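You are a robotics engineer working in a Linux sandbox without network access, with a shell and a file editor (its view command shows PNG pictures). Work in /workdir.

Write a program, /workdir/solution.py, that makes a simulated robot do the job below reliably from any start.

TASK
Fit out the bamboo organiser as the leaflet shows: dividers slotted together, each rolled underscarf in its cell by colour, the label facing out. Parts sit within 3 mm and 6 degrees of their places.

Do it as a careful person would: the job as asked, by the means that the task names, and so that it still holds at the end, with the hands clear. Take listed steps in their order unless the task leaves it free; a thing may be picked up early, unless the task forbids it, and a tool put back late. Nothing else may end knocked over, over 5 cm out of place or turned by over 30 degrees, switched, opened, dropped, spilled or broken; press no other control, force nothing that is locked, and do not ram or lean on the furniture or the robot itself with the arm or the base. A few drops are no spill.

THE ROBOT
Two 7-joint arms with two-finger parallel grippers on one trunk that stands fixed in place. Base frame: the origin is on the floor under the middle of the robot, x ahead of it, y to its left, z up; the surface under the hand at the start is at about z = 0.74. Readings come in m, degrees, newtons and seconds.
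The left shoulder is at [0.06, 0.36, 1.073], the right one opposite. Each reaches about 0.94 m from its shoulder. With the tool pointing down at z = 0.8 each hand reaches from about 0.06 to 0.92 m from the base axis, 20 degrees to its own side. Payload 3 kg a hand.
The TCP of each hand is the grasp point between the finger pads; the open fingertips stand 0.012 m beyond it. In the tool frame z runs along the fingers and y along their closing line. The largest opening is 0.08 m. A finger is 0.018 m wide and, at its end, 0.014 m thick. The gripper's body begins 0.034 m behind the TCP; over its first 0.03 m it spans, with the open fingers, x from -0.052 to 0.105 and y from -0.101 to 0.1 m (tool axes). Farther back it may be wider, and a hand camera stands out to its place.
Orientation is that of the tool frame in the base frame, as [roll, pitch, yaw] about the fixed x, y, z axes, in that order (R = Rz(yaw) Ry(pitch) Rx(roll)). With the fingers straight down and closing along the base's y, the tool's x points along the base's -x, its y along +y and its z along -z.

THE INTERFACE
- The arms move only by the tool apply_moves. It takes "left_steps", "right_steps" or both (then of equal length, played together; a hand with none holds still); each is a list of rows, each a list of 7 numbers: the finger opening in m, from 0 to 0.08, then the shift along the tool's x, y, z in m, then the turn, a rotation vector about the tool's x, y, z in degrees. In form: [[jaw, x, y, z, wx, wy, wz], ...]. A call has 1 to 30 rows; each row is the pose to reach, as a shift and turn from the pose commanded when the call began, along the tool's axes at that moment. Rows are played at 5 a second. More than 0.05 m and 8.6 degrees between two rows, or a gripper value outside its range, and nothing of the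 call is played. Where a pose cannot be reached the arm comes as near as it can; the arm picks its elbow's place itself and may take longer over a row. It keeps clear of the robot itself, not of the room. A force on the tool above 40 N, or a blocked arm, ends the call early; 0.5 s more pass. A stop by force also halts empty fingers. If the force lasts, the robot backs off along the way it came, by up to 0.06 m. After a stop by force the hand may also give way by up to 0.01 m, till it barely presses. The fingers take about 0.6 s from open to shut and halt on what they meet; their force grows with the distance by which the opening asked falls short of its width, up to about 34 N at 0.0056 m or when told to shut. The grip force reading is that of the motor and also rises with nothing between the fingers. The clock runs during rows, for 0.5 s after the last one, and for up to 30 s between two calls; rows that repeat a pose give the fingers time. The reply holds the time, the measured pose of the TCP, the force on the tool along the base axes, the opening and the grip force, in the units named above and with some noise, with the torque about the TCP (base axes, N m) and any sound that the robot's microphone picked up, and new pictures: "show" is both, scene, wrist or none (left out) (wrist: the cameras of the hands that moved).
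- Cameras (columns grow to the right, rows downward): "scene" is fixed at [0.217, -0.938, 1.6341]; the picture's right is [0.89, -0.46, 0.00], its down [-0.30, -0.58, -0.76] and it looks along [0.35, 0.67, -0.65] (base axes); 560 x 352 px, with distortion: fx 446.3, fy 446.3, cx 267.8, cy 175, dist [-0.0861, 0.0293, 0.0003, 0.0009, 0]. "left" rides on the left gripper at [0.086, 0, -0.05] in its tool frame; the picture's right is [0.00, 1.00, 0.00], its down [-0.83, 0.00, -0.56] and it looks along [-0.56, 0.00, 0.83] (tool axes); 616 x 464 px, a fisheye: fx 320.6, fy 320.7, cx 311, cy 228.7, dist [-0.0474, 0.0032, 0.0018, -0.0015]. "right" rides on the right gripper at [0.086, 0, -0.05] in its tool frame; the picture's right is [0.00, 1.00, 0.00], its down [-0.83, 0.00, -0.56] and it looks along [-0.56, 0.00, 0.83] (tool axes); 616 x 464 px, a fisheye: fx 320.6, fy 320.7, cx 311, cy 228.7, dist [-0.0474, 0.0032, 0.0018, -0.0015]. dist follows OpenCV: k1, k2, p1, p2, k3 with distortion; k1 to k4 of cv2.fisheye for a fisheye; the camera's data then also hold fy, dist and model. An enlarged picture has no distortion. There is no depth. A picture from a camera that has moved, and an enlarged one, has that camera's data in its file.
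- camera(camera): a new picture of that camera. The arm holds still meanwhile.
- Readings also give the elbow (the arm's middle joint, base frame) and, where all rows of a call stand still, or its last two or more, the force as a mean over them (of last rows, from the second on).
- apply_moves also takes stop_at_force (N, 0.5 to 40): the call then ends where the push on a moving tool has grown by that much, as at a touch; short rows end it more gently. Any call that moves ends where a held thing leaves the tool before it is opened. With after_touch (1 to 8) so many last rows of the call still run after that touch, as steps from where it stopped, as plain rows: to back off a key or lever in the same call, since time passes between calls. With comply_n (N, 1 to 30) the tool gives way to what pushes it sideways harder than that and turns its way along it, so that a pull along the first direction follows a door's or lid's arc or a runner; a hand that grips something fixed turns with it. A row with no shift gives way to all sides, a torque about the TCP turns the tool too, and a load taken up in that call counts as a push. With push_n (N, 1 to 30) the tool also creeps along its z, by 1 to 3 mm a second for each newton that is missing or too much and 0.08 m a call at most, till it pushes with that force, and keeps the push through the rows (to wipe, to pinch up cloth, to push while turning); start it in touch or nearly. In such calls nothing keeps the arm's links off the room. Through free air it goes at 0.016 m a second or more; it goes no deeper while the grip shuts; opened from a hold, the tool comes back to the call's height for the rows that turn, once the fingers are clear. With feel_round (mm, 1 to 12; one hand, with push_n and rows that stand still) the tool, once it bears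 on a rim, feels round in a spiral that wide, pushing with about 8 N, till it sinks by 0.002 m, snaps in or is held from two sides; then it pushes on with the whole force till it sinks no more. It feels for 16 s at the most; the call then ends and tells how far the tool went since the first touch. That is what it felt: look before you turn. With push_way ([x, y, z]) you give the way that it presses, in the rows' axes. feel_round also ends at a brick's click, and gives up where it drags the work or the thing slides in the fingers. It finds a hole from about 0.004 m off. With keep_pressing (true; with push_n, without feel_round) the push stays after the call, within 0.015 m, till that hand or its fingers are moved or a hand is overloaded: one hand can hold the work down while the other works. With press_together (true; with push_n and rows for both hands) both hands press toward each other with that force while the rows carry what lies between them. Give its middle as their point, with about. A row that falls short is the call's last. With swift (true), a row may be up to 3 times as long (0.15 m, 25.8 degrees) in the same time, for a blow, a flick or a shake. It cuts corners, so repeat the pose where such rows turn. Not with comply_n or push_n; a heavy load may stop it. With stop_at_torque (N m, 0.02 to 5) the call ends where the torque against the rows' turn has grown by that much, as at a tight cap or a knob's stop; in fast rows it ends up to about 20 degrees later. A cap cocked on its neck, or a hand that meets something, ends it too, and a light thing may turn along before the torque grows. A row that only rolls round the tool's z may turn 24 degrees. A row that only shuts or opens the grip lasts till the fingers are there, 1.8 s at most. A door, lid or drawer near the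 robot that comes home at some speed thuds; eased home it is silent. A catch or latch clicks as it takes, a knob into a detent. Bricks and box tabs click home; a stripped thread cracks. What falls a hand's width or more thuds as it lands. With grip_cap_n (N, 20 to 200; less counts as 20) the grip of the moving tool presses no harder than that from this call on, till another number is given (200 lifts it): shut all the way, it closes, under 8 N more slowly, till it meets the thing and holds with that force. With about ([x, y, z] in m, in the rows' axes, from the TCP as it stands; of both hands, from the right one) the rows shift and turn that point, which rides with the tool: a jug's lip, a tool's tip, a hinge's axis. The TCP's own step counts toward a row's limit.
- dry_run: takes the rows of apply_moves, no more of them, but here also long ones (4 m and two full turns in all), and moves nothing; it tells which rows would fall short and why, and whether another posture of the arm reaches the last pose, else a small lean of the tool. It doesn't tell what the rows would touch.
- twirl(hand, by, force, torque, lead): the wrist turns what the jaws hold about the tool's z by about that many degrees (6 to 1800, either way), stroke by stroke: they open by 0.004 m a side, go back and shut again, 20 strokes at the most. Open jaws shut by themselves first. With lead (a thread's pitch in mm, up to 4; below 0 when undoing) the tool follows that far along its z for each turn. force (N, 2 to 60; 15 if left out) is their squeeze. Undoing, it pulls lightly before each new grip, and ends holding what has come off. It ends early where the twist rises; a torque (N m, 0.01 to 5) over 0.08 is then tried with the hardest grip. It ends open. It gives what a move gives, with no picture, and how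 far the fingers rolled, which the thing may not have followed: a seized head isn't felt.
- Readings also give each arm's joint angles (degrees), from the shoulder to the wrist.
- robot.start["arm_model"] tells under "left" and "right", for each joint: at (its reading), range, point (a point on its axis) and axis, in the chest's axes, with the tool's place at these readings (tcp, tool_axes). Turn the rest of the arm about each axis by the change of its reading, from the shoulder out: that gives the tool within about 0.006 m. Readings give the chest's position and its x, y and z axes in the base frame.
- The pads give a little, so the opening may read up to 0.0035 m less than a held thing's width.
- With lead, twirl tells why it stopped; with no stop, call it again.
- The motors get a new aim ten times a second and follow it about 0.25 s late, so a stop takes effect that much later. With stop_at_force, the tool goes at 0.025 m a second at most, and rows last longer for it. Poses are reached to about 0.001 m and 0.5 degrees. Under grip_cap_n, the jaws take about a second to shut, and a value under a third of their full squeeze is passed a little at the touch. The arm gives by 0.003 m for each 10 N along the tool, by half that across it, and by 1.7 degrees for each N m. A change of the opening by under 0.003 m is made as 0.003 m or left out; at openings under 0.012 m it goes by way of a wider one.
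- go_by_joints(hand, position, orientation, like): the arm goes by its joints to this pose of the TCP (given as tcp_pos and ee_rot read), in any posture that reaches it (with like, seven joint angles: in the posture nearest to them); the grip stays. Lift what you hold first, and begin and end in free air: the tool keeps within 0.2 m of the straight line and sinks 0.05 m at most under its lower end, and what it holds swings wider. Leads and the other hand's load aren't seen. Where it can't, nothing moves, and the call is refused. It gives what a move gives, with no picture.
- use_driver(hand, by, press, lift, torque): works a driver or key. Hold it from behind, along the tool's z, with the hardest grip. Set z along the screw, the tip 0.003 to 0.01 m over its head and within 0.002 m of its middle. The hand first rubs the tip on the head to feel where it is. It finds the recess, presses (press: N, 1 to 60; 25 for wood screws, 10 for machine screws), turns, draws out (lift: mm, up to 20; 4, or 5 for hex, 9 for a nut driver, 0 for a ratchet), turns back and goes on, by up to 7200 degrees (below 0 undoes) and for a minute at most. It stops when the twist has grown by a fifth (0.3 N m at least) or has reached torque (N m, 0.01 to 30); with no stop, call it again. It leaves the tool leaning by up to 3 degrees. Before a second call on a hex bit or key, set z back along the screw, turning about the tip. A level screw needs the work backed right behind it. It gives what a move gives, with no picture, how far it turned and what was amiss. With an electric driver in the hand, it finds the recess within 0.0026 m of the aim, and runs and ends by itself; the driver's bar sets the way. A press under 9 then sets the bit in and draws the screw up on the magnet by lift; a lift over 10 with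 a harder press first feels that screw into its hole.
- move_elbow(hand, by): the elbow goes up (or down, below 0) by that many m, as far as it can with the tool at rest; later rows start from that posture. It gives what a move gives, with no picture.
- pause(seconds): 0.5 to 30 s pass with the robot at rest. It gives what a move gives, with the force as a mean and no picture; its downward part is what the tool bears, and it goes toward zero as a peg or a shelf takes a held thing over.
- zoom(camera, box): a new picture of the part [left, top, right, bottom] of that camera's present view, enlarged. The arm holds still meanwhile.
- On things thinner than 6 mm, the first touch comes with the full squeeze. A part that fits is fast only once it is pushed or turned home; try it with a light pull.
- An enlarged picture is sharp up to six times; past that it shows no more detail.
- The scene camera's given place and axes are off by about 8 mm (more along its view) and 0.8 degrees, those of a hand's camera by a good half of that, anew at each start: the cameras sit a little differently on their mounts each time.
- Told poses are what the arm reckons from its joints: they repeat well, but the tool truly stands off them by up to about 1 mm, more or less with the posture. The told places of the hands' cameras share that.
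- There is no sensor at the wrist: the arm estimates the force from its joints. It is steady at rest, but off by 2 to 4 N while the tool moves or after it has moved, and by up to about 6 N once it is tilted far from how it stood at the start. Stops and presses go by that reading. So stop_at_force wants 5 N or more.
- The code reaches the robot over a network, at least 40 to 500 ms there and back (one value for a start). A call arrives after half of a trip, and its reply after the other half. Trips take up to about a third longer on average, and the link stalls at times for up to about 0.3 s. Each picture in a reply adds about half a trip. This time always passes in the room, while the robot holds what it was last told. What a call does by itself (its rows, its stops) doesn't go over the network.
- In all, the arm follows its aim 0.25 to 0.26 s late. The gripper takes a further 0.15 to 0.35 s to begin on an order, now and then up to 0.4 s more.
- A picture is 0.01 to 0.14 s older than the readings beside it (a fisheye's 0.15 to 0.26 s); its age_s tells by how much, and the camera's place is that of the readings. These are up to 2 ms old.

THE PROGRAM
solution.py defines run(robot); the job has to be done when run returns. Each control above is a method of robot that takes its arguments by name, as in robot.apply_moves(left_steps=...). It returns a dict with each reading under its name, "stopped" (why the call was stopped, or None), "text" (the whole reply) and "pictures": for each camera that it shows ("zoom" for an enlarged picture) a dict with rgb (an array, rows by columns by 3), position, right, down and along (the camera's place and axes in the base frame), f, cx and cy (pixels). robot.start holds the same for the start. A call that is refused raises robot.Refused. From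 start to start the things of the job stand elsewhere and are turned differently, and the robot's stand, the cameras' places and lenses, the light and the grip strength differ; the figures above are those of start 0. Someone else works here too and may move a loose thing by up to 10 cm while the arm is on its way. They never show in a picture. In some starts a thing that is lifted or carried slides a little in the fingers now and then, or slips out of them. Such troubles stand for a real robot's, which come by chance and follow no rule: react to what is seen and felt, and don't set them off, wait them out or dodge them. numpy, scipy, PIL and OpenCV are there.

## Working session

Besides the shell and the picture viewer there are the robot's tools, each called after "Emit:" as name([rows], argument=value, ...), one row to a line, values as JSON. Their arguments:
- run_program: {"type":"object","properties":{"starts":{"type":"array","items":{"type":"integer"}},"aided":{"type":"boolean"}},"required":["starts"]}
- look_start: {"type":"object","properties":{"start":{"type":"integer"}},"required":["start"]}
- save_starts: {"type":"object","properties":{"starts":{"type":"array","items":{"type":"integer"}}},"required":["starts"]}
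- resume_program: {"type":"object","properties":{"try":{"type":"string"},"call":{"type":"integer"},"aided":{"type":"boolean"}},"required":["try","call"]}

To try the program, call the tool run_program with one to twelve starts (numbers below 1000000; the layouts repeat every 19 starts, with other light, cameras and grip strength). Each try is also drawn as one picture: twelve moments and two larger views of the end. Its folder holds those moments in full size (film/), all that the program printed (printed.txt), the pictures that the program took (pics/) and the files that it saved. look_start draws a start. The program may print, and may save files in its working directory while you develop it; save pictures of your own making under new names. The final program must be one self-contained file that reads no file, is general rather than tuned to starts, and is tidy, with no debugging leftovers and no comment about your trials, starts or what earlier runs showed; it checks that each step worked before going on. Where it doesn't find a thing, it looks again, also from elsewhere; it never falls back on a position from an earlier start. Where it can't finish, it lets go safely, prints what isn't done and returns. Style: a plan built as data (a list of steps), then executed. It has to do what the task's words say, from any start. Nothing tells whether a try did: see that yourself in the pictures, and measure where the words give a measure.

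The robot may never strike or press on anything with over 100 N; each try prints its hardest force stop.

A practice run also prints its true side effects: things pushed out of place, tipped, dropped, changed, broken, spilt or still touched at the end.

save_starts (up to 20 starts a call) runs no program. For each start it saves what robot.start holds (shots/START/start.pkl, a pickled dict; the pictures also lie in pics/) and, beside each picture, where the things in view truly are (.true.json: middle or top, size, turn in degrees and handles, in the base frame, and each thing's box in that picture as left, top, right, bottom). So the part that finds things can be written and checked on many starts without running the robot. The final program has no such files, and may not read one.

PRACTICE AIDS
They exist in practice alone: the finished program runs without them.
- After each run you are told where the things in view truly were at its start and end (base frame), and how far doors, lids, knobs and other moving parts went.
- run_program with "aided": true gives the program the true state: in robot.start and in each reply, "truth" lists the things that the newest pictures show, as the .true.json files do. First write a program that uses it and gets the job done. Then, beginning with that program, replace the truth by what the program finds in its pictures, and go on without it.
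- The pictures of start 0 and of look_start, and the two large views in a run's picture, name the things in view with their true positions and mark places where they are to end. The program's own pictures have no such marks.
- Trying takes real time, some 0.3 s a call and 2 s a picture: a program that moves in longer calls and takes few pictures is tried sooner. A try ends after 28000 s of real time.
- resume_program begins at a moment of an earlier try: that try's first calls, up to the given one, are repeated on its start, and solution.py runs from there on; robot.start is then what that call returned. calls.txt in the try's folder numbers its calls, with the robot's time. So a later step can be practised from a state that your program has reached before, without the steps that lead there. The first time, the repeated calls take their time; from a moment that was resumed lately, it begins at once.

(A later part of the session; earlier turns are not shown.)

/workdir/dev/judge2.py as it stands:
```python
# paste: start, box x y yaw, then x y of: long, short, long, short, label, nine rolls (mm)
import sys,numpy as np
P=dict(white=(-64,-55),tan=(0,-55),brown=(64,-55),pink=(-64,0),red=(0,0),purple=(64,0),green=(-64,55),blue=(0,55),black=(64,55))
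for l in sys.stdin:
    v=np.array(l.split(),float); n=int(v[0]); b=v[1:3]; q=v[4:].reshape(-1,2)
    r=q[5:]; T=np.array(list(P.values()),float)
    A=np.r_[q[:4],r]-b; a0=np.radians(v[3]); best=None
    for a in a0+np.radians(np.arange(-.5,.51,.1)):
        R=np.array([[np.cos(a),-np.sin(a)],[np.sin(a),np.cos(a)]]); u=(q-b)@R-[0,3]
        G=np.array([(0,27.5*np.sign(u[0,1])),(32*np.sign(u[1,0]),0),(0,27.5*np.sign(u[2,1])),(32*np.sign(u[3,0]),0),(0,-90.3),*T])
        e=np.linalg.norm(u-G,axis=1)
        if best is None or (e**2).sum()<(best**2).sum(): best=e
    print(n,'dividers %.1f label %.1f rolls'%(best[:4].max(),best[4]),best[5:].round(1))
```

Emit:
run_program(starts=[140,141,142,143,144,145,146,147,148,149,150,151], aided=false)

```text
start 140: the program ran to its end; ended at 560 s after 265 calls; force stops 0; side effects: none; picture: runs/046_start140/film.png
truly, at the start (base frame, m): bamboo organiser middle [0.613, 0.15, 0.765], turned 81.0 degrees; long divider middle [0.503, 0.502, 0.765], turned -8.0 degrees; short divider middle [0.492, 0.426, 0.765], turned -8.0 degrees; long divider middle [0.498, 0.464, 0.765], turned -8.0 degrees; short divider middle [0.487, 0.389, 0.765], turned -8.0 degrees; label card middle [0.482, 0.351, 0.768], turned -8.0 degrees; rolled underscarf middle [0.584, -0.163, 0.774], turned 72.0 degrees; rolled underscarf middle [0.722, -0.26, 0.774], turned 3.0 degrees; rolled underscarf middle [0.44, -0.004, 0.774], turned -169.0 degrees; rolled underscarf middle [0.786, -0.036, 0.774], turned -118.0 degrees; rolled underscarf middle [0.505, -0.22, 0.774], turned -113.0 degrees; rolled underscarf middle [0.631, -0.069, 0.774], turned 176.0 degrees; rolled underscarf middle [0.462, -0.127, 0.774], turned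 -90.0 degrees; rolled underscarf middle [0.604, -0.276, 0.774], turned 176.0 degrees; rolled underscarf middle [0.769, -0.149, 0.774], turned -136.0 degrees; divider rack middle [0.492, 0.426, 0.748], turned -98.0 degrees
truly, at the end (base frame, m): bamboo organiser middle [0.615, 0.148, 0.765], turned 81.0 degrees; long divider middle [0.639, 0.144, 0.768], turned -99.0 degrees; short divider middle [0.607, 0.117, 0.768], turned -9.0 degrees; long divider middle [0.585, 0.153, 0.768], turned -99.0 degrees; short divider middle [0.617, 0.18, 0.768], turned -9.0 degrees; label card middle [0.701, 0.135, 0.775], turned 81.0 degrees; rolled underscarf middle [0.656, 0.077, 0.782], turned 83.0 degrees; rolled underscarf middle [0.667, 0.139, 0.782], turned 85.0 degrees; rolled underscarf middle [0.675, 0.203, 0.782], turned 153.0 degrees; rolled underscarf middle [0.602, 0.086, 0.782], turned -147.0 degrees; rolled underscarf middle [0.612, 0.148, 0.782], turned -102.0 degrees; rolled underscarf middle [0.622, 0.212, 0.782], turned -173.0 degrees; rolled underscarf middle [0.547, 0.094, 0.782], turned -69.0 degrees; rolled underscarf middle [0.557, 0.157, 0.782], turned -153.0 degrees; rolled underscarf middle [0.568, 0.22, 0.782], turned -105.0 degrees; short arm middle [0.524, -0.359, 0.754], turned 0.0 degrees
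fit the tan roll: the tan roll is no longer between the fingers
All parts are seen to sit in their places.

start 141: the program ran to its end; ended at 582 s after 275 calls; force stops 0; side effects: none; picture: runs/046_start141/film.png
truly, at the start (base frame, m): bamboo organiser middle [0.713, 0.158, 0.765], turned -86.0 degrees; long divider middle [0.733, 0.459, 0.765], turned -35.0 degrees; short divider middle [0.689, 0.396, 0.765], turned -35.0 degrees; long divider middle [0.711, 0.428, 0.765], turned -35.0 degrees; short divider middle [0.668, 0.365, 0.765], turned -35.0 degrees; label card middle [0.646, 0.334, 0.768], turned -35.0 degrees; rolled underscarf middle [0.59, -0.088, 0.774], turned 146.0 degrees; rolled underscarf middle [0.767, -0.195, 0.774], turned 105.0 degrees; rolled underscarf middle [0.548, 0.101, 0.774], turned 87.0 degrees; rolled underscarf middle [0.786, -0.026, 0.774], turned -147.0 degrees; rolled underscarf middle [0.392, -0.19, 0.774], turned -102.0 degrees; rolled underscarf middle [0.708, -0.005, 0.774], turned -23.0 degrees; rolled underscarf middle [0.394, -0.04, 0.774], turned -139.0 degrees; rolled underscarf middle [0.683, -0.246, 0.774], turned -162.0 degrees; rolled underscarf middle [0.678, -0.124, 0.774], turned 36.0 degrees; divider rack middle [0.689, 0.396, 0.748], turned -125.0 degrees
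truly, at the end (base frame, m): bamboo organiser middle [0.716, 0.156, 0.765], turned -86.0 degrees; long divider middle [0.691, 0.154, 0.768], turned -86.0 degrees; short divider middle [0.716, 0.188, 0.768], turned 5.0 degrees; long divider middle [0.746, 0.158, 0.768], turned -86.0 degrees; short divider middle [0.72, 0.124, 0.768], turned 4.0 degrees; label card middle [0.629, 0.149, 0.775], turned -86.0 degrees; rolled underscarf middle [0.66, 0.216, 0.782], turned 170.0 degrees; rolled underscarf middle [0.663, 0.152, 0.782], turned 165.0 degrees; rolled underscarf middle [0.667, 0.089, 0.782], turned 71.0 degrees; rolled underscarf middle [0.713, 0.22, 0.782], turned -113.0 degrees; rolled underscarf middle [0.719, 0.157, 0.782], turned -78.0 degrees; rolled underscarf middle [0.722, 0.093, 0.782], turned 21.0 degrees; rolled underscarf middle [0.768, 0.224, 0.782], turned -95.0 degrees; rolled underscarf middle [0.773, 0.16, 0.782], turned -118.0 degrees; rolled underscarf middle [0.778, 0.096, 0.782], turned 40.0 degrees
fit the tan roll: the tan roll is no longer between the fingers
All parts are seen to sit in their places.

start 142: the program ran to its end; ended at 614 s after 272 calls; force stops 0; side effects: none; picture: runs/046_start142/film.png
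truly, at the start (base frame, m): bamboo organiser middle [0.632, 0.032, 0.765], turned -101.0 degrees; long divider middle [0.646, 0.328, 0.765], turned -26.0 degrees; short divider middle [0.613, 0.26, 0.765], turned -26.0 degrees; long divider middle [0.63, 0.294, 0.765], turned -26.0 degrees; short divider middle [0.597, 0.226, 0.765], turned -26.0 degrees; label card middle [0.58, 0.191, 0.768], turned -26.0 degrees; rolled underscarf middle [0.716, -0.231, 0.774], turned -10.0 degrees; rolled underscarf middle [0.905, -0.236, 0.774], turned 125.0 degrees; rolled underscarf middle [0.579, -0.141, 0.774], turned -167.0 degrees; rolled underscarf middle [0.751, -0.147, 0.774], turned -56.0 degrees; rolled underscarf middle [0.553, -0.349, 0.774], turned -26.0 degrees; rolled underscarf middle [0.654, -0.152, 0.774], turned -26.0 degrees; rolled underscarf middle [0.464, -0.109, 0.774], turned -147.0 degrees; rolled underscarf middle [0.591, -0.237, 0.774], turned -95.0 degrees; rolled underscarf middle [0.816, -0.233, 0.774], turned 47.0 degrees; divider rack middle [0.613, 0.26, 0.748], turned -116.0 degrees
truly, at the end (base frame, m): bamboo organiser middle [0.633, 0.028, 0.765], turned -101.0 degrees; long divider middle [0.609, 0.033, 0.768], turned -101.0 degrees; short divider middle [0.642, 0.058, 0.768], turned -11.0 degrees; long divider middle [0.662, 0.022, 0.768], turned -101.0 degrees; short divider middle [0.629, -0.004, 0.768], turned -11.0 degrees; label card middle [0.548, 0.045, 0.775], turned -101.0 degrees; rolled underscarf middle [0.593, 0.1, 0.782], turned 9.0 degrees; rolled underscarf middle [0.581, 0.038, 0.782], turned 144.0 degrees; rolled underscarf middle [0.57, -0.025, 0.782], turned 162.0 degrees; rolled underscarf middle [0.647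, 0.089, 0.782], turned -47.0 degrees; rolled underscarf middle [0.634, 0.027, 0.782], turned 3.0 degrees; rolled underscarf middle [0.623, -0.036, 0.782], turned -18.0 degrees; rolled underscarf middle [0.702, 0.079, 0.782], turned -114.0 degrees; rolled underscarf middle [0.689, 0.016, 0.782], turned -86.0 degrees; rolled underscarf middle [0.677, -0.046, 0.782], turned 95.0 degrees
fit the green roll: the green roll is not where it was
All parts are seen to sit in their places.

start 143: the program ran to its end; ended at 619 s after 262 calls; force stops 0; side effects: none; picture: runs/046_start143/film.png
truly, at the start (base frame, m): bamboo organiser middle [0.736, 0.074, 0.765], turned -19.0 degrees; long divider middle [0.725, 0.406, 0.765], turned 26.0 degrees; short divider middle [0.758, 0.337, 0.765], turned 26.0 degrees; long divider middle [0.742, 0.372, 0.765], turned 26.0 degrees; short divider middle [0.775, 0.303, 0.765], turned 26.0 degrees; label card middle [0.792, 0.269, 0.768], turned 26.0 degrees; rolled underscarf middle [0.698, -0.212, 0.774], turned 60.0 degrees; rolled underscarf middle [0.885, -0.321, 0.774], turned -91.0 degrees; rolled underscarf middle [0.563, -0.079, 0.774], turned -180.0 degrees; rolled underscarf middle [0.834, -0.124, 0.774], turned -3.0 degrees; rolled underscarf middle [0.497, -0.226, 0.774], turned 135.0 degrees; rolled underscarf middle [0.673, -0.137, 0.774], turned 169.0 degrees; rolled underscarf middle [0.604, -0.182, 0.774], turned 102.0 degrees; rolled underscarf middle [0.762, -0.299, 0.774], turned 91.0 degrees; rolled underscarf middle [0.778, -0.21, 0.774], turned 14.0 degrees; short arm middle [0.624, -0.415, 0.754], turned 0.0 degrees
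truly, at the end (base frame, m): bamboo organiser middle [0.737, 0.07, 0.765], turned -19.0 degrees; long divider middle [0.729, 0.047, 0.768], turned -19.0 degrees; short divider middle [0.708, 0.084, 0.768], turned -110.0 degrees; long divider middle [0.747, 0.099, 0.768], turned -19.0 degrees; short divider middle [0.768, 0.063, 0.768], turned -109.0 degrees; label card middle [0.708, -0.012, 0.775], turned -19.0 degrees; rolled underscarf middle [0.658, 0.041, 0.782], turned 81.0 degrees; rolled underscarf middle [0.719, 0.021, 0.782], turned -60.0 degrees; rolled underscarf middle [0.78, -0.001, 0.782], turned -179.0 degrees; rolled underscarf middle [0.677, 0.094, 0.782], turned 18.0 degrees; rolled underscarf middle [0.737, 0.072, 0.782], turned 76.0 degrees; rolled underscarf middle [0.798, 0.053, 0.782], turned 170.0 degrees; rolled underscarf middle [0.695, 0.146, 0.782], turned 93.0 degrees; rolled underscarf middle [0.755, 0.125, 0.782], turned 50.0 degrees; rolled underscarf middle [0.818, 0.103, 0.782], turned -72.0 degrees
All parts are seen to sit in their places.

start 144: the program ran to its end; ended at 595 s after 267 calls; force stops 0; side effects: none; picture: runs/046_start144/film.png
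truly, at the start (base frame, m): bamboo organiser middle [0.554, 0.056, 0.765], turned 108.0 degrees; long divider middle [0.578, 0.401, 0.765], turned 19.0 degrees; short divider middle [0.602, 0.329, 0.765], turned 19.0 degrees; long divider middle [0.59, 0.365, 0.765], turned 19.0 degrees; short divider middle [0.615, 0.293, 0.765], turned 19.0 degrees; label card middle [0.627, 0.257, 0.768], turned 19.0 degrees; rolled underscarf middle [0.618, -0.218, 0.774], turned 88.0 degrees; rolled underscarf middle [0.855, -0.203, 0.774], turned -110.0 degrees; rolled underscarf middle [0.506, -0.122, 0.774], turned -169.0 degrees; rolled underscarf middle [0.705, -0.134, 0.774], turned -33.0 degrees; rolled underscarf middle [0.498, -0.315, 0.774], turned 49.0 degrees; rolled underscarf middle [0.608, -0.13, 0.774], turned -8.0 degrees; rolled underscarf middle [0.46, -0.212, 0.774], turned 18.0 degrees; rolled underscarf middle [0.69, -0.359, 0.774], turned -116.0 degrees; rolled underscarf middle [0.708, -0.26, 0.774], turned 13.0 degrees; divider rack middle [0.602, 0.329, 0.748], turned -71.0 degrees
truly, at the end (base frame, m): bamboo organiser middle [0.556, 0.054, 0.765], turned 108.0 degrees; long divider middle [0.58, 0.062, 0.768], turned -72.0 degrees; short divider middle [0.563, 0.023, 0.768], turned 18.0 degrees; long divider middle [0.527, 0.045, 0.768], turned -72.0 degrees; short divider middle [0.544, 0.083, 0.768], turned 18.0 degrees; label card middle [0.639, 0.08, 0.775], turned 108.0 degrees; rolled underscarf middle [0.625, 0.008, 0.782], turned 116.0 degrees; rolled underscarf middle [0.605, 0.069, 0.782], turned -92.0 degrees; rolled underscarf middle [0.585, 0.131, 0.782], turned -121.0 degrees; rolled underscarf middle [0.573, -0.008, 0.782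], turned -15.0 degrees; rolled underscarf middle [0.553, 0.053, 0.782], turned 97.0 degrees; rolled underscarf middle [0.533, 0.114, 0.782], turned -70.0 degrees; rolled underscarf middle [0.521, -0.025, 0.782], turned 9.0 degrees; rolled underscarf middle [0.502, 0.036, 0.782], turned -78.0 degrees; rolled underscarf middle [0.481, 0.097, 0.782], turned 61.0 degrees; short arm middle [0.524, -0.415, 0.754], turned 0.0 degrees
fit the green roll: the green roll is not where it was
All parts are seen to sit in their places.

start 145: the program ran to its end; ended at 638 s after 250 calls; force stops 0; side effects: none; picture: runs/046_start145/film.png
truly, at the start (base frame, m): bamboo organiser middle [0.659, 0.074, 0.765], turned 170.0 degrees; long divider middle [0.609, 0.387, 0.765], turned 14.0 degrees; short divider middle [0.628, 0.313, 0.765], turned 14.0 degrees; long divider middle [0.618, 0.35, 0.765], turned 14.0 degrees; short divider middle [0.637, 0.276, 0.765], turned 14.0 degrees; label card middle [0.646, 0.239, 0.768], turned 14.0 degrees; rolled underscarf middle [0.587, -0.239, 0.774], turned 83.0 degrees; rolled underscarf middle [0.878, -0.209, 0.774], turned 0.0 degrees; rolled underscarf middle [0.567, -0.111, 0.774], turned 80.0 degrees; rolled underscarf middle [0.78, -0.098, 0.774], turned -161.0 degrees; rolled underscarf middle [0.47, -0.331, 0.774], turned 27.0 degrees; rolled underscarf middle [0.658, -0.149, 0.774], turned -35.0 degrees; rolled underscarf middle [0.384, -0.141, 0.774], turned 177.0 degrees; rolled underscarf middle [0.681, -0.334, 0.774], turned 29.0 degrees; rolled underscarf middle [0.663, -0.251, 0.774], turned 96.0 degrees; divider rack middle [0.628, 0.313, 0.748], turned -76.0 degrees
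truly, at the end (base frame, m): bamboo organiser middle [0.661, 0.07, 0.765], turned 169.0 degrees; long divider middle [0.666, 0.095, 0.768], turned -11.0 degrees; short divider middle [0.692, 0.062, 0.768], turned -101.0 degrees; long divider middle [0.656, 0.041, 0.768], turned -11.0 degrees; short divider middle [0.63, 0.074, 0.768], turned -101.0 degrees; label card middle [0.678, 0.156, 0.775], turned 169.0 degrees; rolled underscarf middle [0.734, 0.108, 0.782], turned 91.0 degrees; rolled underscarf middle [0.67, 0.121, 0.782], turned 20.0 degrees; rolled underscarf middle [0.608, 0.133, 0.782], turned 79.0 degrees; rolled underscarf middle [0.723, 0.054, 0.782], turned -82.0 degrees; rolled underscarf middle [0.661, 0.067, 0.782], turned 146.0 degrees; rolled underscarf middle [0.598, 0.079, 0.782], turned -6.0 degrees; rolled underscarf middle [0.714, 0.001, 0.782], turned -154.0 degrees; rolled underscarf middle [0.651, 0.014, 0.782], turned 98.0 degrees; rolled underscarf middle [0.587, 0.026, 0.782], turned 75.0 degrees
All parts are seen to sit in their places.

start 146: the program ran to its end; ended at 577 s after 252 calls; force stops 0; side effects: none; picture: runs/046_start146/film.png
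truly, at the start (base frame, m): bamboo organiser middle [0.672, 0.064, 0.765], turned 82.0 degrees; long divider middle [0.745, 0.406, 0.765], turned 17.0 degrees; short divider middle [0.767, 0.333, 0.765], turned 17.0 degrees; long divider middle [0.756, 0.37, 0.765], turned 17.0 degrees; short divider middle [0.778, 0.297, 0.765], turned 17.0 degrees; label card middle [0.789, 0.26, 0.768], turned 17.0 degrees; rolled underscarf middle [0.709, -0.188, 0.774], turned 80.0 degrees; rolled underscarf middle [0.796, -0.316, 0.774], turned 36.0 degrees; rolled underscarf middle [0.493, -0.16, 0.774], turned -65.0 degrees; rolled underscarf middle [0.714, -0.118, 0.774], turned -9.0 degrees; rolled underscarf middle [0.593, -0.323, 0.774], turned -21.0 degrees; rolled underscarf middle [0.6, -0.139, 0.774], turned 101.0 degrees; rolled underscarf middle [0.618, -0.216, 0.774], turned 20.0 degrees; rolled underscarf middle [0.711, -0.334, 0.774], turned 62.0 degrees; rolled underscarf middle [0.783, -0.193, 0.774], turned 64.0 degrees; short arm middle [0.574, -0.415, 0.754], turned 0.0 degrees
truly, at the end (base frame, m): bamboo organiser middle [0.673, 0.06, 0.765], turned 82.0 degrees; long divider middle [0.698, 0.056, 0.768], turned -98.0 degrees; short divider middle [0.666, 0.029, 0.768], turned -9.0 degrees; long divider middle [0.643, 0.064, 0.768], turned -98.0 degrees; short divider middle [0.675, 0.091, 0.768], turned -8.0 degrees; label card middle [0.761, 0.048, 0.775], turned 82.0 degrees; rolled underscarf middle [0.716, -0.011, 0.782], turned 112.0 degrees; rolled underscarf middle [0.725, 0.052, 0.782], turned 48.0 degrees; rolled underscarf middle [0.734, 0.115, 0.782], turned -64.0 degrees; rolled underscarf middle [0.661, -0.004, 0.782], turned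 -37.0 degrees; rolled underscarf middle [0.67, 0.06, 0.782], turned 10.0 degrees; rolled underscarf middle [0.679, 0.123, 0.782], turned 103.0 degrees; rolled underscarf middle [0.607, 0.004, 0.782], turned -18.0 degrees; rolled underscarf middle [0.616, 0.068, 0.782], turned 94.0 degrees; rolled underscarf middle [0.626, 0.131, 0.782], turned 95.0 degrees
All parts are seen to sit in their places.

start 147: the program ran to its end; ended at 557 s after 252 calls; force stops 0; side effects: none; picture: runs/046_start147/film.png
truly, at the start (base frame, m): bamboo organiser middle [0.658, 0.109, 0.765], turned -99.0 degrees; long divider middle [0.585, 0.433, 0.765], turned 15.0 degrees; short divider middle [0.604, 0.359, 0.765], turned 15.0 degrees; long divider middle [0.595, 0.396, 0.765], turned 15.0 degrees; short divider middle [0.614, 0.322, 0.765], turned 15.0 degrees; label card middle [0.623, 0.286, 0.768], turned 15.0 degrees; rolled underscarf middle [0.538, -0.157, 0.774], turned 105.0 degrees; rolled underscarf middle [0.687, -0.259, 0.774], turned 135.0 degrees; rolled underscarf middle [0.485, -0.065, 0.774], turned 56.0 degrees; rolled underscarf middle [0.733, -0.061, 0.774], turned -133.0 degrees; rolled underscarf middle [0.613, -0.233, 0.774], turned -82.0 degrees; rolled underscarf middle [0.617, -0.097, 0.774], turned -44.0 degrees; rolled underscarf middle [0.476, -0.264, 0.774], turned 27.0 degrees; rolled underscarf middle [0.608, -0.299, 0.774], turned -178.0 degrees; rolled underscarf middle [0.761, -0.135, 0.774], turned 84.0 degrees; short arm middle [0.524, -0.365, 0.754], turned 0.0 degrees
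truly, at the end (base frame, m): bamboo organiser middle [0.66, 0.107, 0.765], turned -100.0 degrees; long divider middle [0.636, 0.112, 0.768], turned -100.0 degrees; short divider middle [0.668, 0.138, 0.768], turned -10.0 degrees; long divider middle [0.69, 0.102, 0.768], turned -100.0 degrees; short divider middle [0.657, 0.075, 0.768], turned -10.0 degrees; label card middle [0.574, 0.122, 0.775], turned -100.0 degrees; rolled underscarf middle [0.62, 0.179, 0.782], turned 135.0 degrees; rolled underscarf middle [0.608, 0.116, 0.782], turned 156.0 degrees; rolled underscarf middle [0.598, 0.053, 0.782], turned 56.0 degrees; rolled underscarf middle [0.674, 0.17, 0.782], turned -113.0 degrees; rolled underscarf middle [0.662, 0.107, 0.782], turned -62.0 degrees; rolled underscarf middle [0.651, 0.044, 0.782], turned -43.0 degrees; rolled underscarf middle [0.728, 0.161, 0.782], turned 7.0 degrees; rolled underscarf middle [0.717, 0.097, 0.782], turned 142.0 degrees; rolled underscarf middle [0.706, 0.035, 0.782], turned 44.0 degrees; short arm middle [0.524, -0.365, 0.754], turned 0.0 degrees
All parts are seen to sit in their places.

start 148: the program ran to its end; ended at 557 s after 264 calls; force stops 0; side effects: none; picture: runs/046_start148/film.png
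truly, at the start (base frame, m): bamboo organiser middle [0.672, 0.076, 0.765], turned 172.0 degrees; long divider middle [0.593, 0.395, 0.765], turned 38.0 degrees; short divider middle [0.639, 0.334, 0.765], turned 38.0 degrees; long divider middle [0.616, 0.364, 0.765], turned 38.0 degrees; short divider middle [0.662, 0.304, 0.765], turned 38.0 degrees; label card middle [0.685, 0.274, 0.768], turned 38.0 degrees; rolled underscarf middle [0.626, -0.229, 0.774], turned 114.0 degrees; rolled underscarf middle [0.788, -0.306, 0.774], turned 118.0 degrees; rolled underscarf middle [0.52, -0.097, 0.774], turned -5.0 degrees; rolled underscarf middle [0.751, -0.098, 0.774], turned 77.0 degrees; rolled underscarf middle [0.381, -0.163, 0.774], turned 164.0 degrees; rolled underscarf middle [0.622, -0.076, 0.774], turned -55.0 degrees; rolled underscarf middle [0.456, -0.195, 0.774], turned 106.0 degrees; rolled underscarf middle [0.667, -0.318, 0.774], turned -4.0 degrees; rolled underscarf middle [0.811, -0.231, 0.774], turned 78.0 degrees; short arm middle [0.574, -0.415, 0.754], turned 0.0 degrees
truly, at the end (base frame, m): bamboo organiser middle [0.675, 0.073, 0.765], turned 171.0 degrees; long divider middle [0.679, 0.097, 0.768], turned -9.0 degrees; short divider middle [0.706, 0.065, 0.768], turned -98.0 degrees; long divider middle [0.671, 0.043, 0.768], turned -9.0 degrees; short divider middle [0.643, 0.075, 0.768], turned -99.0 degrees; label card middle [0.689, 0.16, 0.775], turned 172.0 degrees; rolled underscarf middle [0.746, 0.115, 0.782], turned -35.0 degrees; rolled underscarf middle [0.683, 0.124, 0.782], turned 160.0 degrees; rolled underscarf middle [0.62, 0.134, 0.782], turned 6.0 degrees; rolled underscarf middle [0.738, 0.06, 0.782], turned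 78.0 degrees; rolled underscarf middle [0.675, 0.071, 0.782], turned 142.0 degrees; rolled underscarf middle [0.61, 0.079, 0.782], turned -68.0 degrees; rolled underscarf middle [0.729, 0.006, 0.782], turned 168.0 degrees; rolled underscarf middle [0.665, 0.015, 0.782], turned 38.0 degrees; rolled underscarf middle [0.603, 0.024, 0.782], turned 69.0 degrees
All parts are seen to sit in their places.

start 149: the program ran to its end; ended at 717 s after 290 calls; force stops 0; side effects: none; picture: runs/046_start149/film.png
truly, at the start (base frame, m): bamboo organiser middle [0.686, 0.165, 0.765], turned 25.0 degrees; long divider middle [0.727, 0.513, 0.765], turned -18.0 degrees; short divider middle [0.704, 0.44, 0.765], turned -18.0 degrees; long divider middle [0.716, 0.477, 0.765], turned -18.0 degrees; short divider middle [0.692, 0.404, 0.765], turned -18.0 degrees; label card middle [0.681, 0.368, 0.768], turned -18.0 degrees; rolled underscarf middle [0.771, -0.114, 0.774], turned 76.0 degrees; rolled underscarf middle [0.851, -0.227, 0.774], turned 129.0 degrees; rolled underscarf middle [0.623, -0.054, 0.774], turned -71.0 degrees; rolled underscarf middle [0.855, -0.06, 0.774], turned 142.0 degrees; rolled underscarf middle [0.575, -0.226, 0.774], turned -152.0 degrees; rolled underscarf middle [0.864, 0.046, 0.774], turned 92.0 degrees; rolled underscarf middle [0.496, -0.031, 0.774], turned -126.0 degrees; rolled underscarf middle [0.684, -0.135, 0.774], turned 108.0 degrees; rolled underscarf middle [0.756, -0.033, 0.774], turned -94.0 degrees; short arm middle [0.624, -0.315, 0.754], turned 0.0 degrees
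truly, at the end (base frame, m): bamboo organiser middle [0.689, 0.164, 0.765], turned 25.0 degrees; long divider middle [0.699, 0.141, 0.768], turned 25.0 degrees; short divider middle [0.659, 0.152, 0.768], turned -65.0 degrees; long divider middle [0.676, 0.191, 0.768], turned 25.0 degrees; short divider middle [0.716, 0.18, 0.768], turned -65.0 degrees; label card middle [0.726, 0.085, 0.775], turned 25.0 degrees; rolled underscarf middle [0.653, 0.088, 0.782], turned -179.0 degrees; rolled underscarf middle [0.712, 0.115, 0.782], turned -165.0 degrees; rolled underscarf middle [0.768, 0.144, 0.782], turned -46.0 degrees; rolled underscarf middle [0.631, 0.139, 0.782], turned -123.0 degrees; rolled underscarf middle [0.687, 0.166, 0.782], turned -127.0 degrees; rolled underscarf middle [0.746, 0.194, 0.782], turned -123.0 degrees; rolled underscarf middle [0.605, 0.189, 0.782], turned -102.0 degrees; rolled underscarf middle [0.664, 0.216, 0.782], turned 123.0 degrees; rolled underscarf middle [0.722, 0.244, 0.782], turned -79.0 degrees
fit the second short divider: the second short divider is not seen to sit in its place
fit the purple roll: the purple roll is no longer between the fingers
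All parts are seen to sit in their places.

start 150: the program ran to its end; ended at 654 s after 263 calls; force stops 0; side effects: none; picture: runs/046_start150/film.png
truly, at the start (base frame, m): bamboo organiser middle [0.7, 0.063, 0.765], turned 2.0 degrees; long divider middle [0.66, 0.351, 0.765], turned 26.0 degrees; short divider middle [0.693, 0.283, 0.765], turned 26.0 degrees; long divider middle [0.676, 0.317, 0.765], turned 26.0 degrees; short divider middle [0.71, 0.249, 0.765], turned 26.0 degrees; label card middle [0.726, 0.215, 0.768], turned 26.0 degrees; rolled underscarf middle [0.723, -0.239, 0.774], turned 82.0 degrees; rolled underscarf middle [0.829, -0.311, 0.774], turned -95.0 degrees; rolled underscarf middle [0.513, -0.061, 0.774], turned 31.0 degrees; rolled underscarf middle [0.807, -0.091, 0.774], turned -79.0 degrees; rolled underscarf middle [0.588, -0.315, 0.774], turned -65.0 degrees; rolled underscarf middle [0.702, -0.085, 0.774], turned -53.0 degrees; rolled underscarf middle [0.642, -0.214, 0.774], turned -117.0 degrees; rolled underscarf middle [0.682, -0.336, 0.774], turned -78.0 degrees; rolled underscarf middle [0.867, -0.23, 0.774], turned 124.0 degrees; medium arm middle [0.634, -0.635, 0.754], turned 0.0 degrees
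truly, at the end (base frame, m): bamboo organiser middle [0.701, 0.061, 0.765], turned 1.0 degrees; long divider middle [0.7, 0.037, 0.768], turned 1.0 degrees; short divider middle [0.668, 0.064, 0.768], turned -89.0 degrees; long divider middle [0.7, 0.092, 0.768], turned 1.0 degrees; short divider middle [0.732, 0.065, 0.768], turned -89.0 degrees; label card middle [0.701, -0.027, 0.775], turned 1.0 degrees; rolled underscarf middle [0.636, 0.008, 0.782], turned 123.0 degrees; rolled underscarf middle [0.701, 0.009, 0.782], turned -44.0 degrees; rolled underscarf middle [0.765, 0.01, 0.782], turned 2.0 degrees; rolled underscarf middle [0.636, 0.063, 0.782], turned -78.0 degrees; rolled underscarf middle [0.7, 0.064, 0.782], turned -14.0 degrees; rolled underscarf middle [0.764, 0.065, 0.782], turned -19.0 degrees; rolled underscarf middle [0.635, 0.118, 0.782], turned -87.0 degrees; rolled underscarf middle [0.699, 0.119, 0.782], turned -57.0 degrees; rolled underscarf middle [0.763, 0.12, 0.782], turned -156.0 degrees
fit the purple roll: the purple roll is not where it was
All parts are seen to sit in their places.

start 151: the program ran to its end; ended at 622 s after 282 calls; force stops 0; side effects: none; picture: runs/046_start151/film.png
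truly, at the start (base frame, m): bamboo organiser middle [0.6, 0.063, 0.765], turned -98.0 degrees; long divider middle [0.686, 0.407, 0.765], turned -16.0 degrees; short divider middle [0.666, 0.334, 0.765], turned -16.0 degrees; long divider middle [0.676, 0.37, 0.765], turned -16.0 degrees; short divider middle [0.655, 0.297, 0.765], turned -16.0 degrees; label card middle [0.645, 0.26, 0.768], turned -16.0 degrees; rolled underscarf middle [0.576, -0.19, 0.774], turned 106.0 degrees; rolled underscarf middle [0.804, -0.311, 0.774], turned 98.0 degrees; rolled underscarf middle [0.474, -0.151, 0.774], turned -134.0 degrees; rolled underscarf middle [0.699, -0.1, 0.774], turned -13.0 degrees; rolled underscarf middle [0.542, -0.361, 0.774], turned -62.0 degrees; rolled underscarf middle [0.607, -0.115, 0.774], turned 65.0 degrees; rolled underscarf middle [0.327, -0.102, 0.774], turned 171.0 degrees; rolled underscarf middle [0.615, -0.314, 0.774], turned -14.0 degrees; rolled underscarf middle [0.672, -0.192, 0.774], turned 103.0 degrees; divider rack middle [0.666, 0.334, 0.748], turned -106.0 degrees
truly, at the end (base frame, m): bamboo organiser middle [0.598, 0.056, 0.765], turned -97.0 degrees; long divider middle [0.573, 0.059, 0.768], turned -97.0 degrees; short divider middle [0.604, 0.087, 0.768], turned -7.0 degrees; long divider middle [0.628, 0.052, 0.768], turned -97.0 degrees; short divider middle [0.596, 0.024, 0.768], turned -7.0 degrees; label card middle [0.511, 0.066, 0.775], turned -98.0 degrees; rolled underscarf middle [0.554, 0.126, 0.782], turned 119.0 degrees; rolled underscarf middle [0.546, 0.062, 0.782], turned 107.0 degrees; rolled underscarf middle [0.538, -0.001, 0.782], turned -131.0 degrees; rolled underscarf middle [0.608, 0.119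, 0.782], turned 32.0 degrees; rolled underscarf middle [0.6, 0.054, 0.782], turned -21.0 degrees; rolled underscarf middle [0.593, -0.009, 0.782], turned 38.0 degrees; rolled underscarf middle [0.663, 0.112, 0.782], turned -156.0 degrees; rolled underscarf middle [0.655, 0.048, 0.782], turned 19.0 degrees; rolled underscarf middle [0.646, -0.016, 0.782], turned 115.0 degrees; short arm middle [0.524, -0.415, 0.754], turned 0.0 degrees
fit the second long divider: the second long divider is no longer between the fingers
fit the tan roll: the tan roll is no longer between the fingers
All parts are seen to sit in their places.
```

```bash
cd /workdir/dev; python judge2.py <<'E'
140 615 148 81 639 144 607 117 585 153 617 180 701 135 656 77 667 139 675 203 602 86 612 148 622 212 547 94 557 157 568 220
141 716 156 -86 691 154 716 188 746 158 720 124 629 149 660 216 663 152 667 89 713 220 719 157 722 93 768 224 773 160 778 96
142 633 28 -101 609 33 642 58 662 22 629 -4 548 45 593 100 581 38 570 -25 647 89 634 27 623 -36 702 79 689 16 677 -46
143 737 70 -19 729 47 708 84 747 99 768 63 708 -12 658 41 719 21 780 -1 677 94 737 72 798 53 695 146 755 125 818 103
144 556 54 108 580 62 563 23 527 45 544 83 639 80 625 8 605 69 585 131 573 -8 553 53 533 114 521 -25 502 36 481 97
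145 661 70 169 666 95 692 62 656 41 630 74 678 156 734 108 670 121 608 133 723 54 661 67 598 79 714 1 651 14 587 26
146 673 60 82 698 56 666 29 643 64 675 91 761 48 716 -11 725 52 734 115 661 -4 670 60 679 123 607 4 616 68 626 131
147 660 107 -100 636 112 668 138 690 102 657 75 574 122 620 179 608 116 598 53 674 170 662 107 651 44 728 161 717 97 706 35
148 675 73 171 679 97 706 65 671 43 643 75 689 160 746 115 683 124 620 134 738 60 675 71 610 79 729 6 665 15 603 24
149 689 164 25 699 141 659 152 676 191 716 180 726 85 653 88 712 115 768 144 631 139 687 166 746 194 605 189 664 216 722 244
150 701 61 1 700 37 668 64 700 92 732 65 701 -27 636 8 701 9 765 10 636 63 700 64 764 65 635 118 699 119 763 120
151 598 56 -97 573 59 604 87 628 52 596 24 511 66 554 126 546 62 538 -1 608 119 600 54 593 -9 663 112 655 48 646 -16
E
ls ../runs/046_start151 ../runs/046_start151/film; cat ../runs/046_start151/printed.txt; cat ../runs/046_start149/printed.txt
```

```text
140 dividers 0.3 label 0.7 rolls [0.5 1.1 1.4 0.7 0.5 0.3 0.7 0.7 0.4]
141 dividers 1.3 label 0.9 rolls [0.4 1.2 1.7 1.5 0.8 1.6 1.4 0.9 0.4]
142 dividers 0.9 label 0.7 rolls [1.5 1.  0.4 1.8 2.  0.9 0.7 1.2 0.6]
143 dividers 0.7 label 0.5 rolls [1.7 0.9 0.9 0.6 1.3 1.3 0.7 1.1 1.7]
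144 dividers 0.9 label 0.8 rolls [1.1 1.1 0.8 0.3 0.2 0.5 0.6 1.2 0.2]
145 dividers 1.3 label 0.5 rolls [0.9 0.9 0.3 0.9 0.6 0.5 1.3 1.4 0.7]
146 dividers 1.2 label 1.6 rolls [0.6 0.8 1.1 1.1 0.4 0.8 0.9 0.5 1.5]
147 dividers 0.8 label 0.0 rolls [0.2 0.8 0.3 0.5 1.1 1.1 0.9 0.1 1. ]
148 dividers 0.6 label 1.1 rolls [0.3 0.4 0.4 0.4 1.1 1.5 0.5 1.4 1.3]
149 dividers 1.0 label 0.5 rolls [1.6 2.1 1.2 1.1 1.  0.5 1.3 0.4 0.2]
150 dividers 1.4 label 1.4 rolls [1.7 0.7 0.7 1.  1.  1.  1.2 1.2 1.2]
151 dividers 1.1 label 1.0 rolls [0.4 0.7 0.4 1.  1.9 1.1 0.6 0.9 2. ]
../runs/046_start151:
calls.txt
film
film.png
pics
printed.txt
solution.py

../runs/046_start151/film:
00_0s.png
01_30s.png
02_65s.png
03_96s.png
04_124s.png
05_158s.png
06_208s.png
07_259s.png
08_322s.png
09_401s.png
10_528s.png
11_622s.png
fit the second long divider: the second long divider is no longer between the fingers
fit the tan roll: the tan roll is no longer between the fingers
All parts are seen to sit in their places.
fit the second short divider: the second short divider is not seen to sit in its place
fit the purple roll: the purple roll is no longer between the fingers
All parts are seen to sit in their places.
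```

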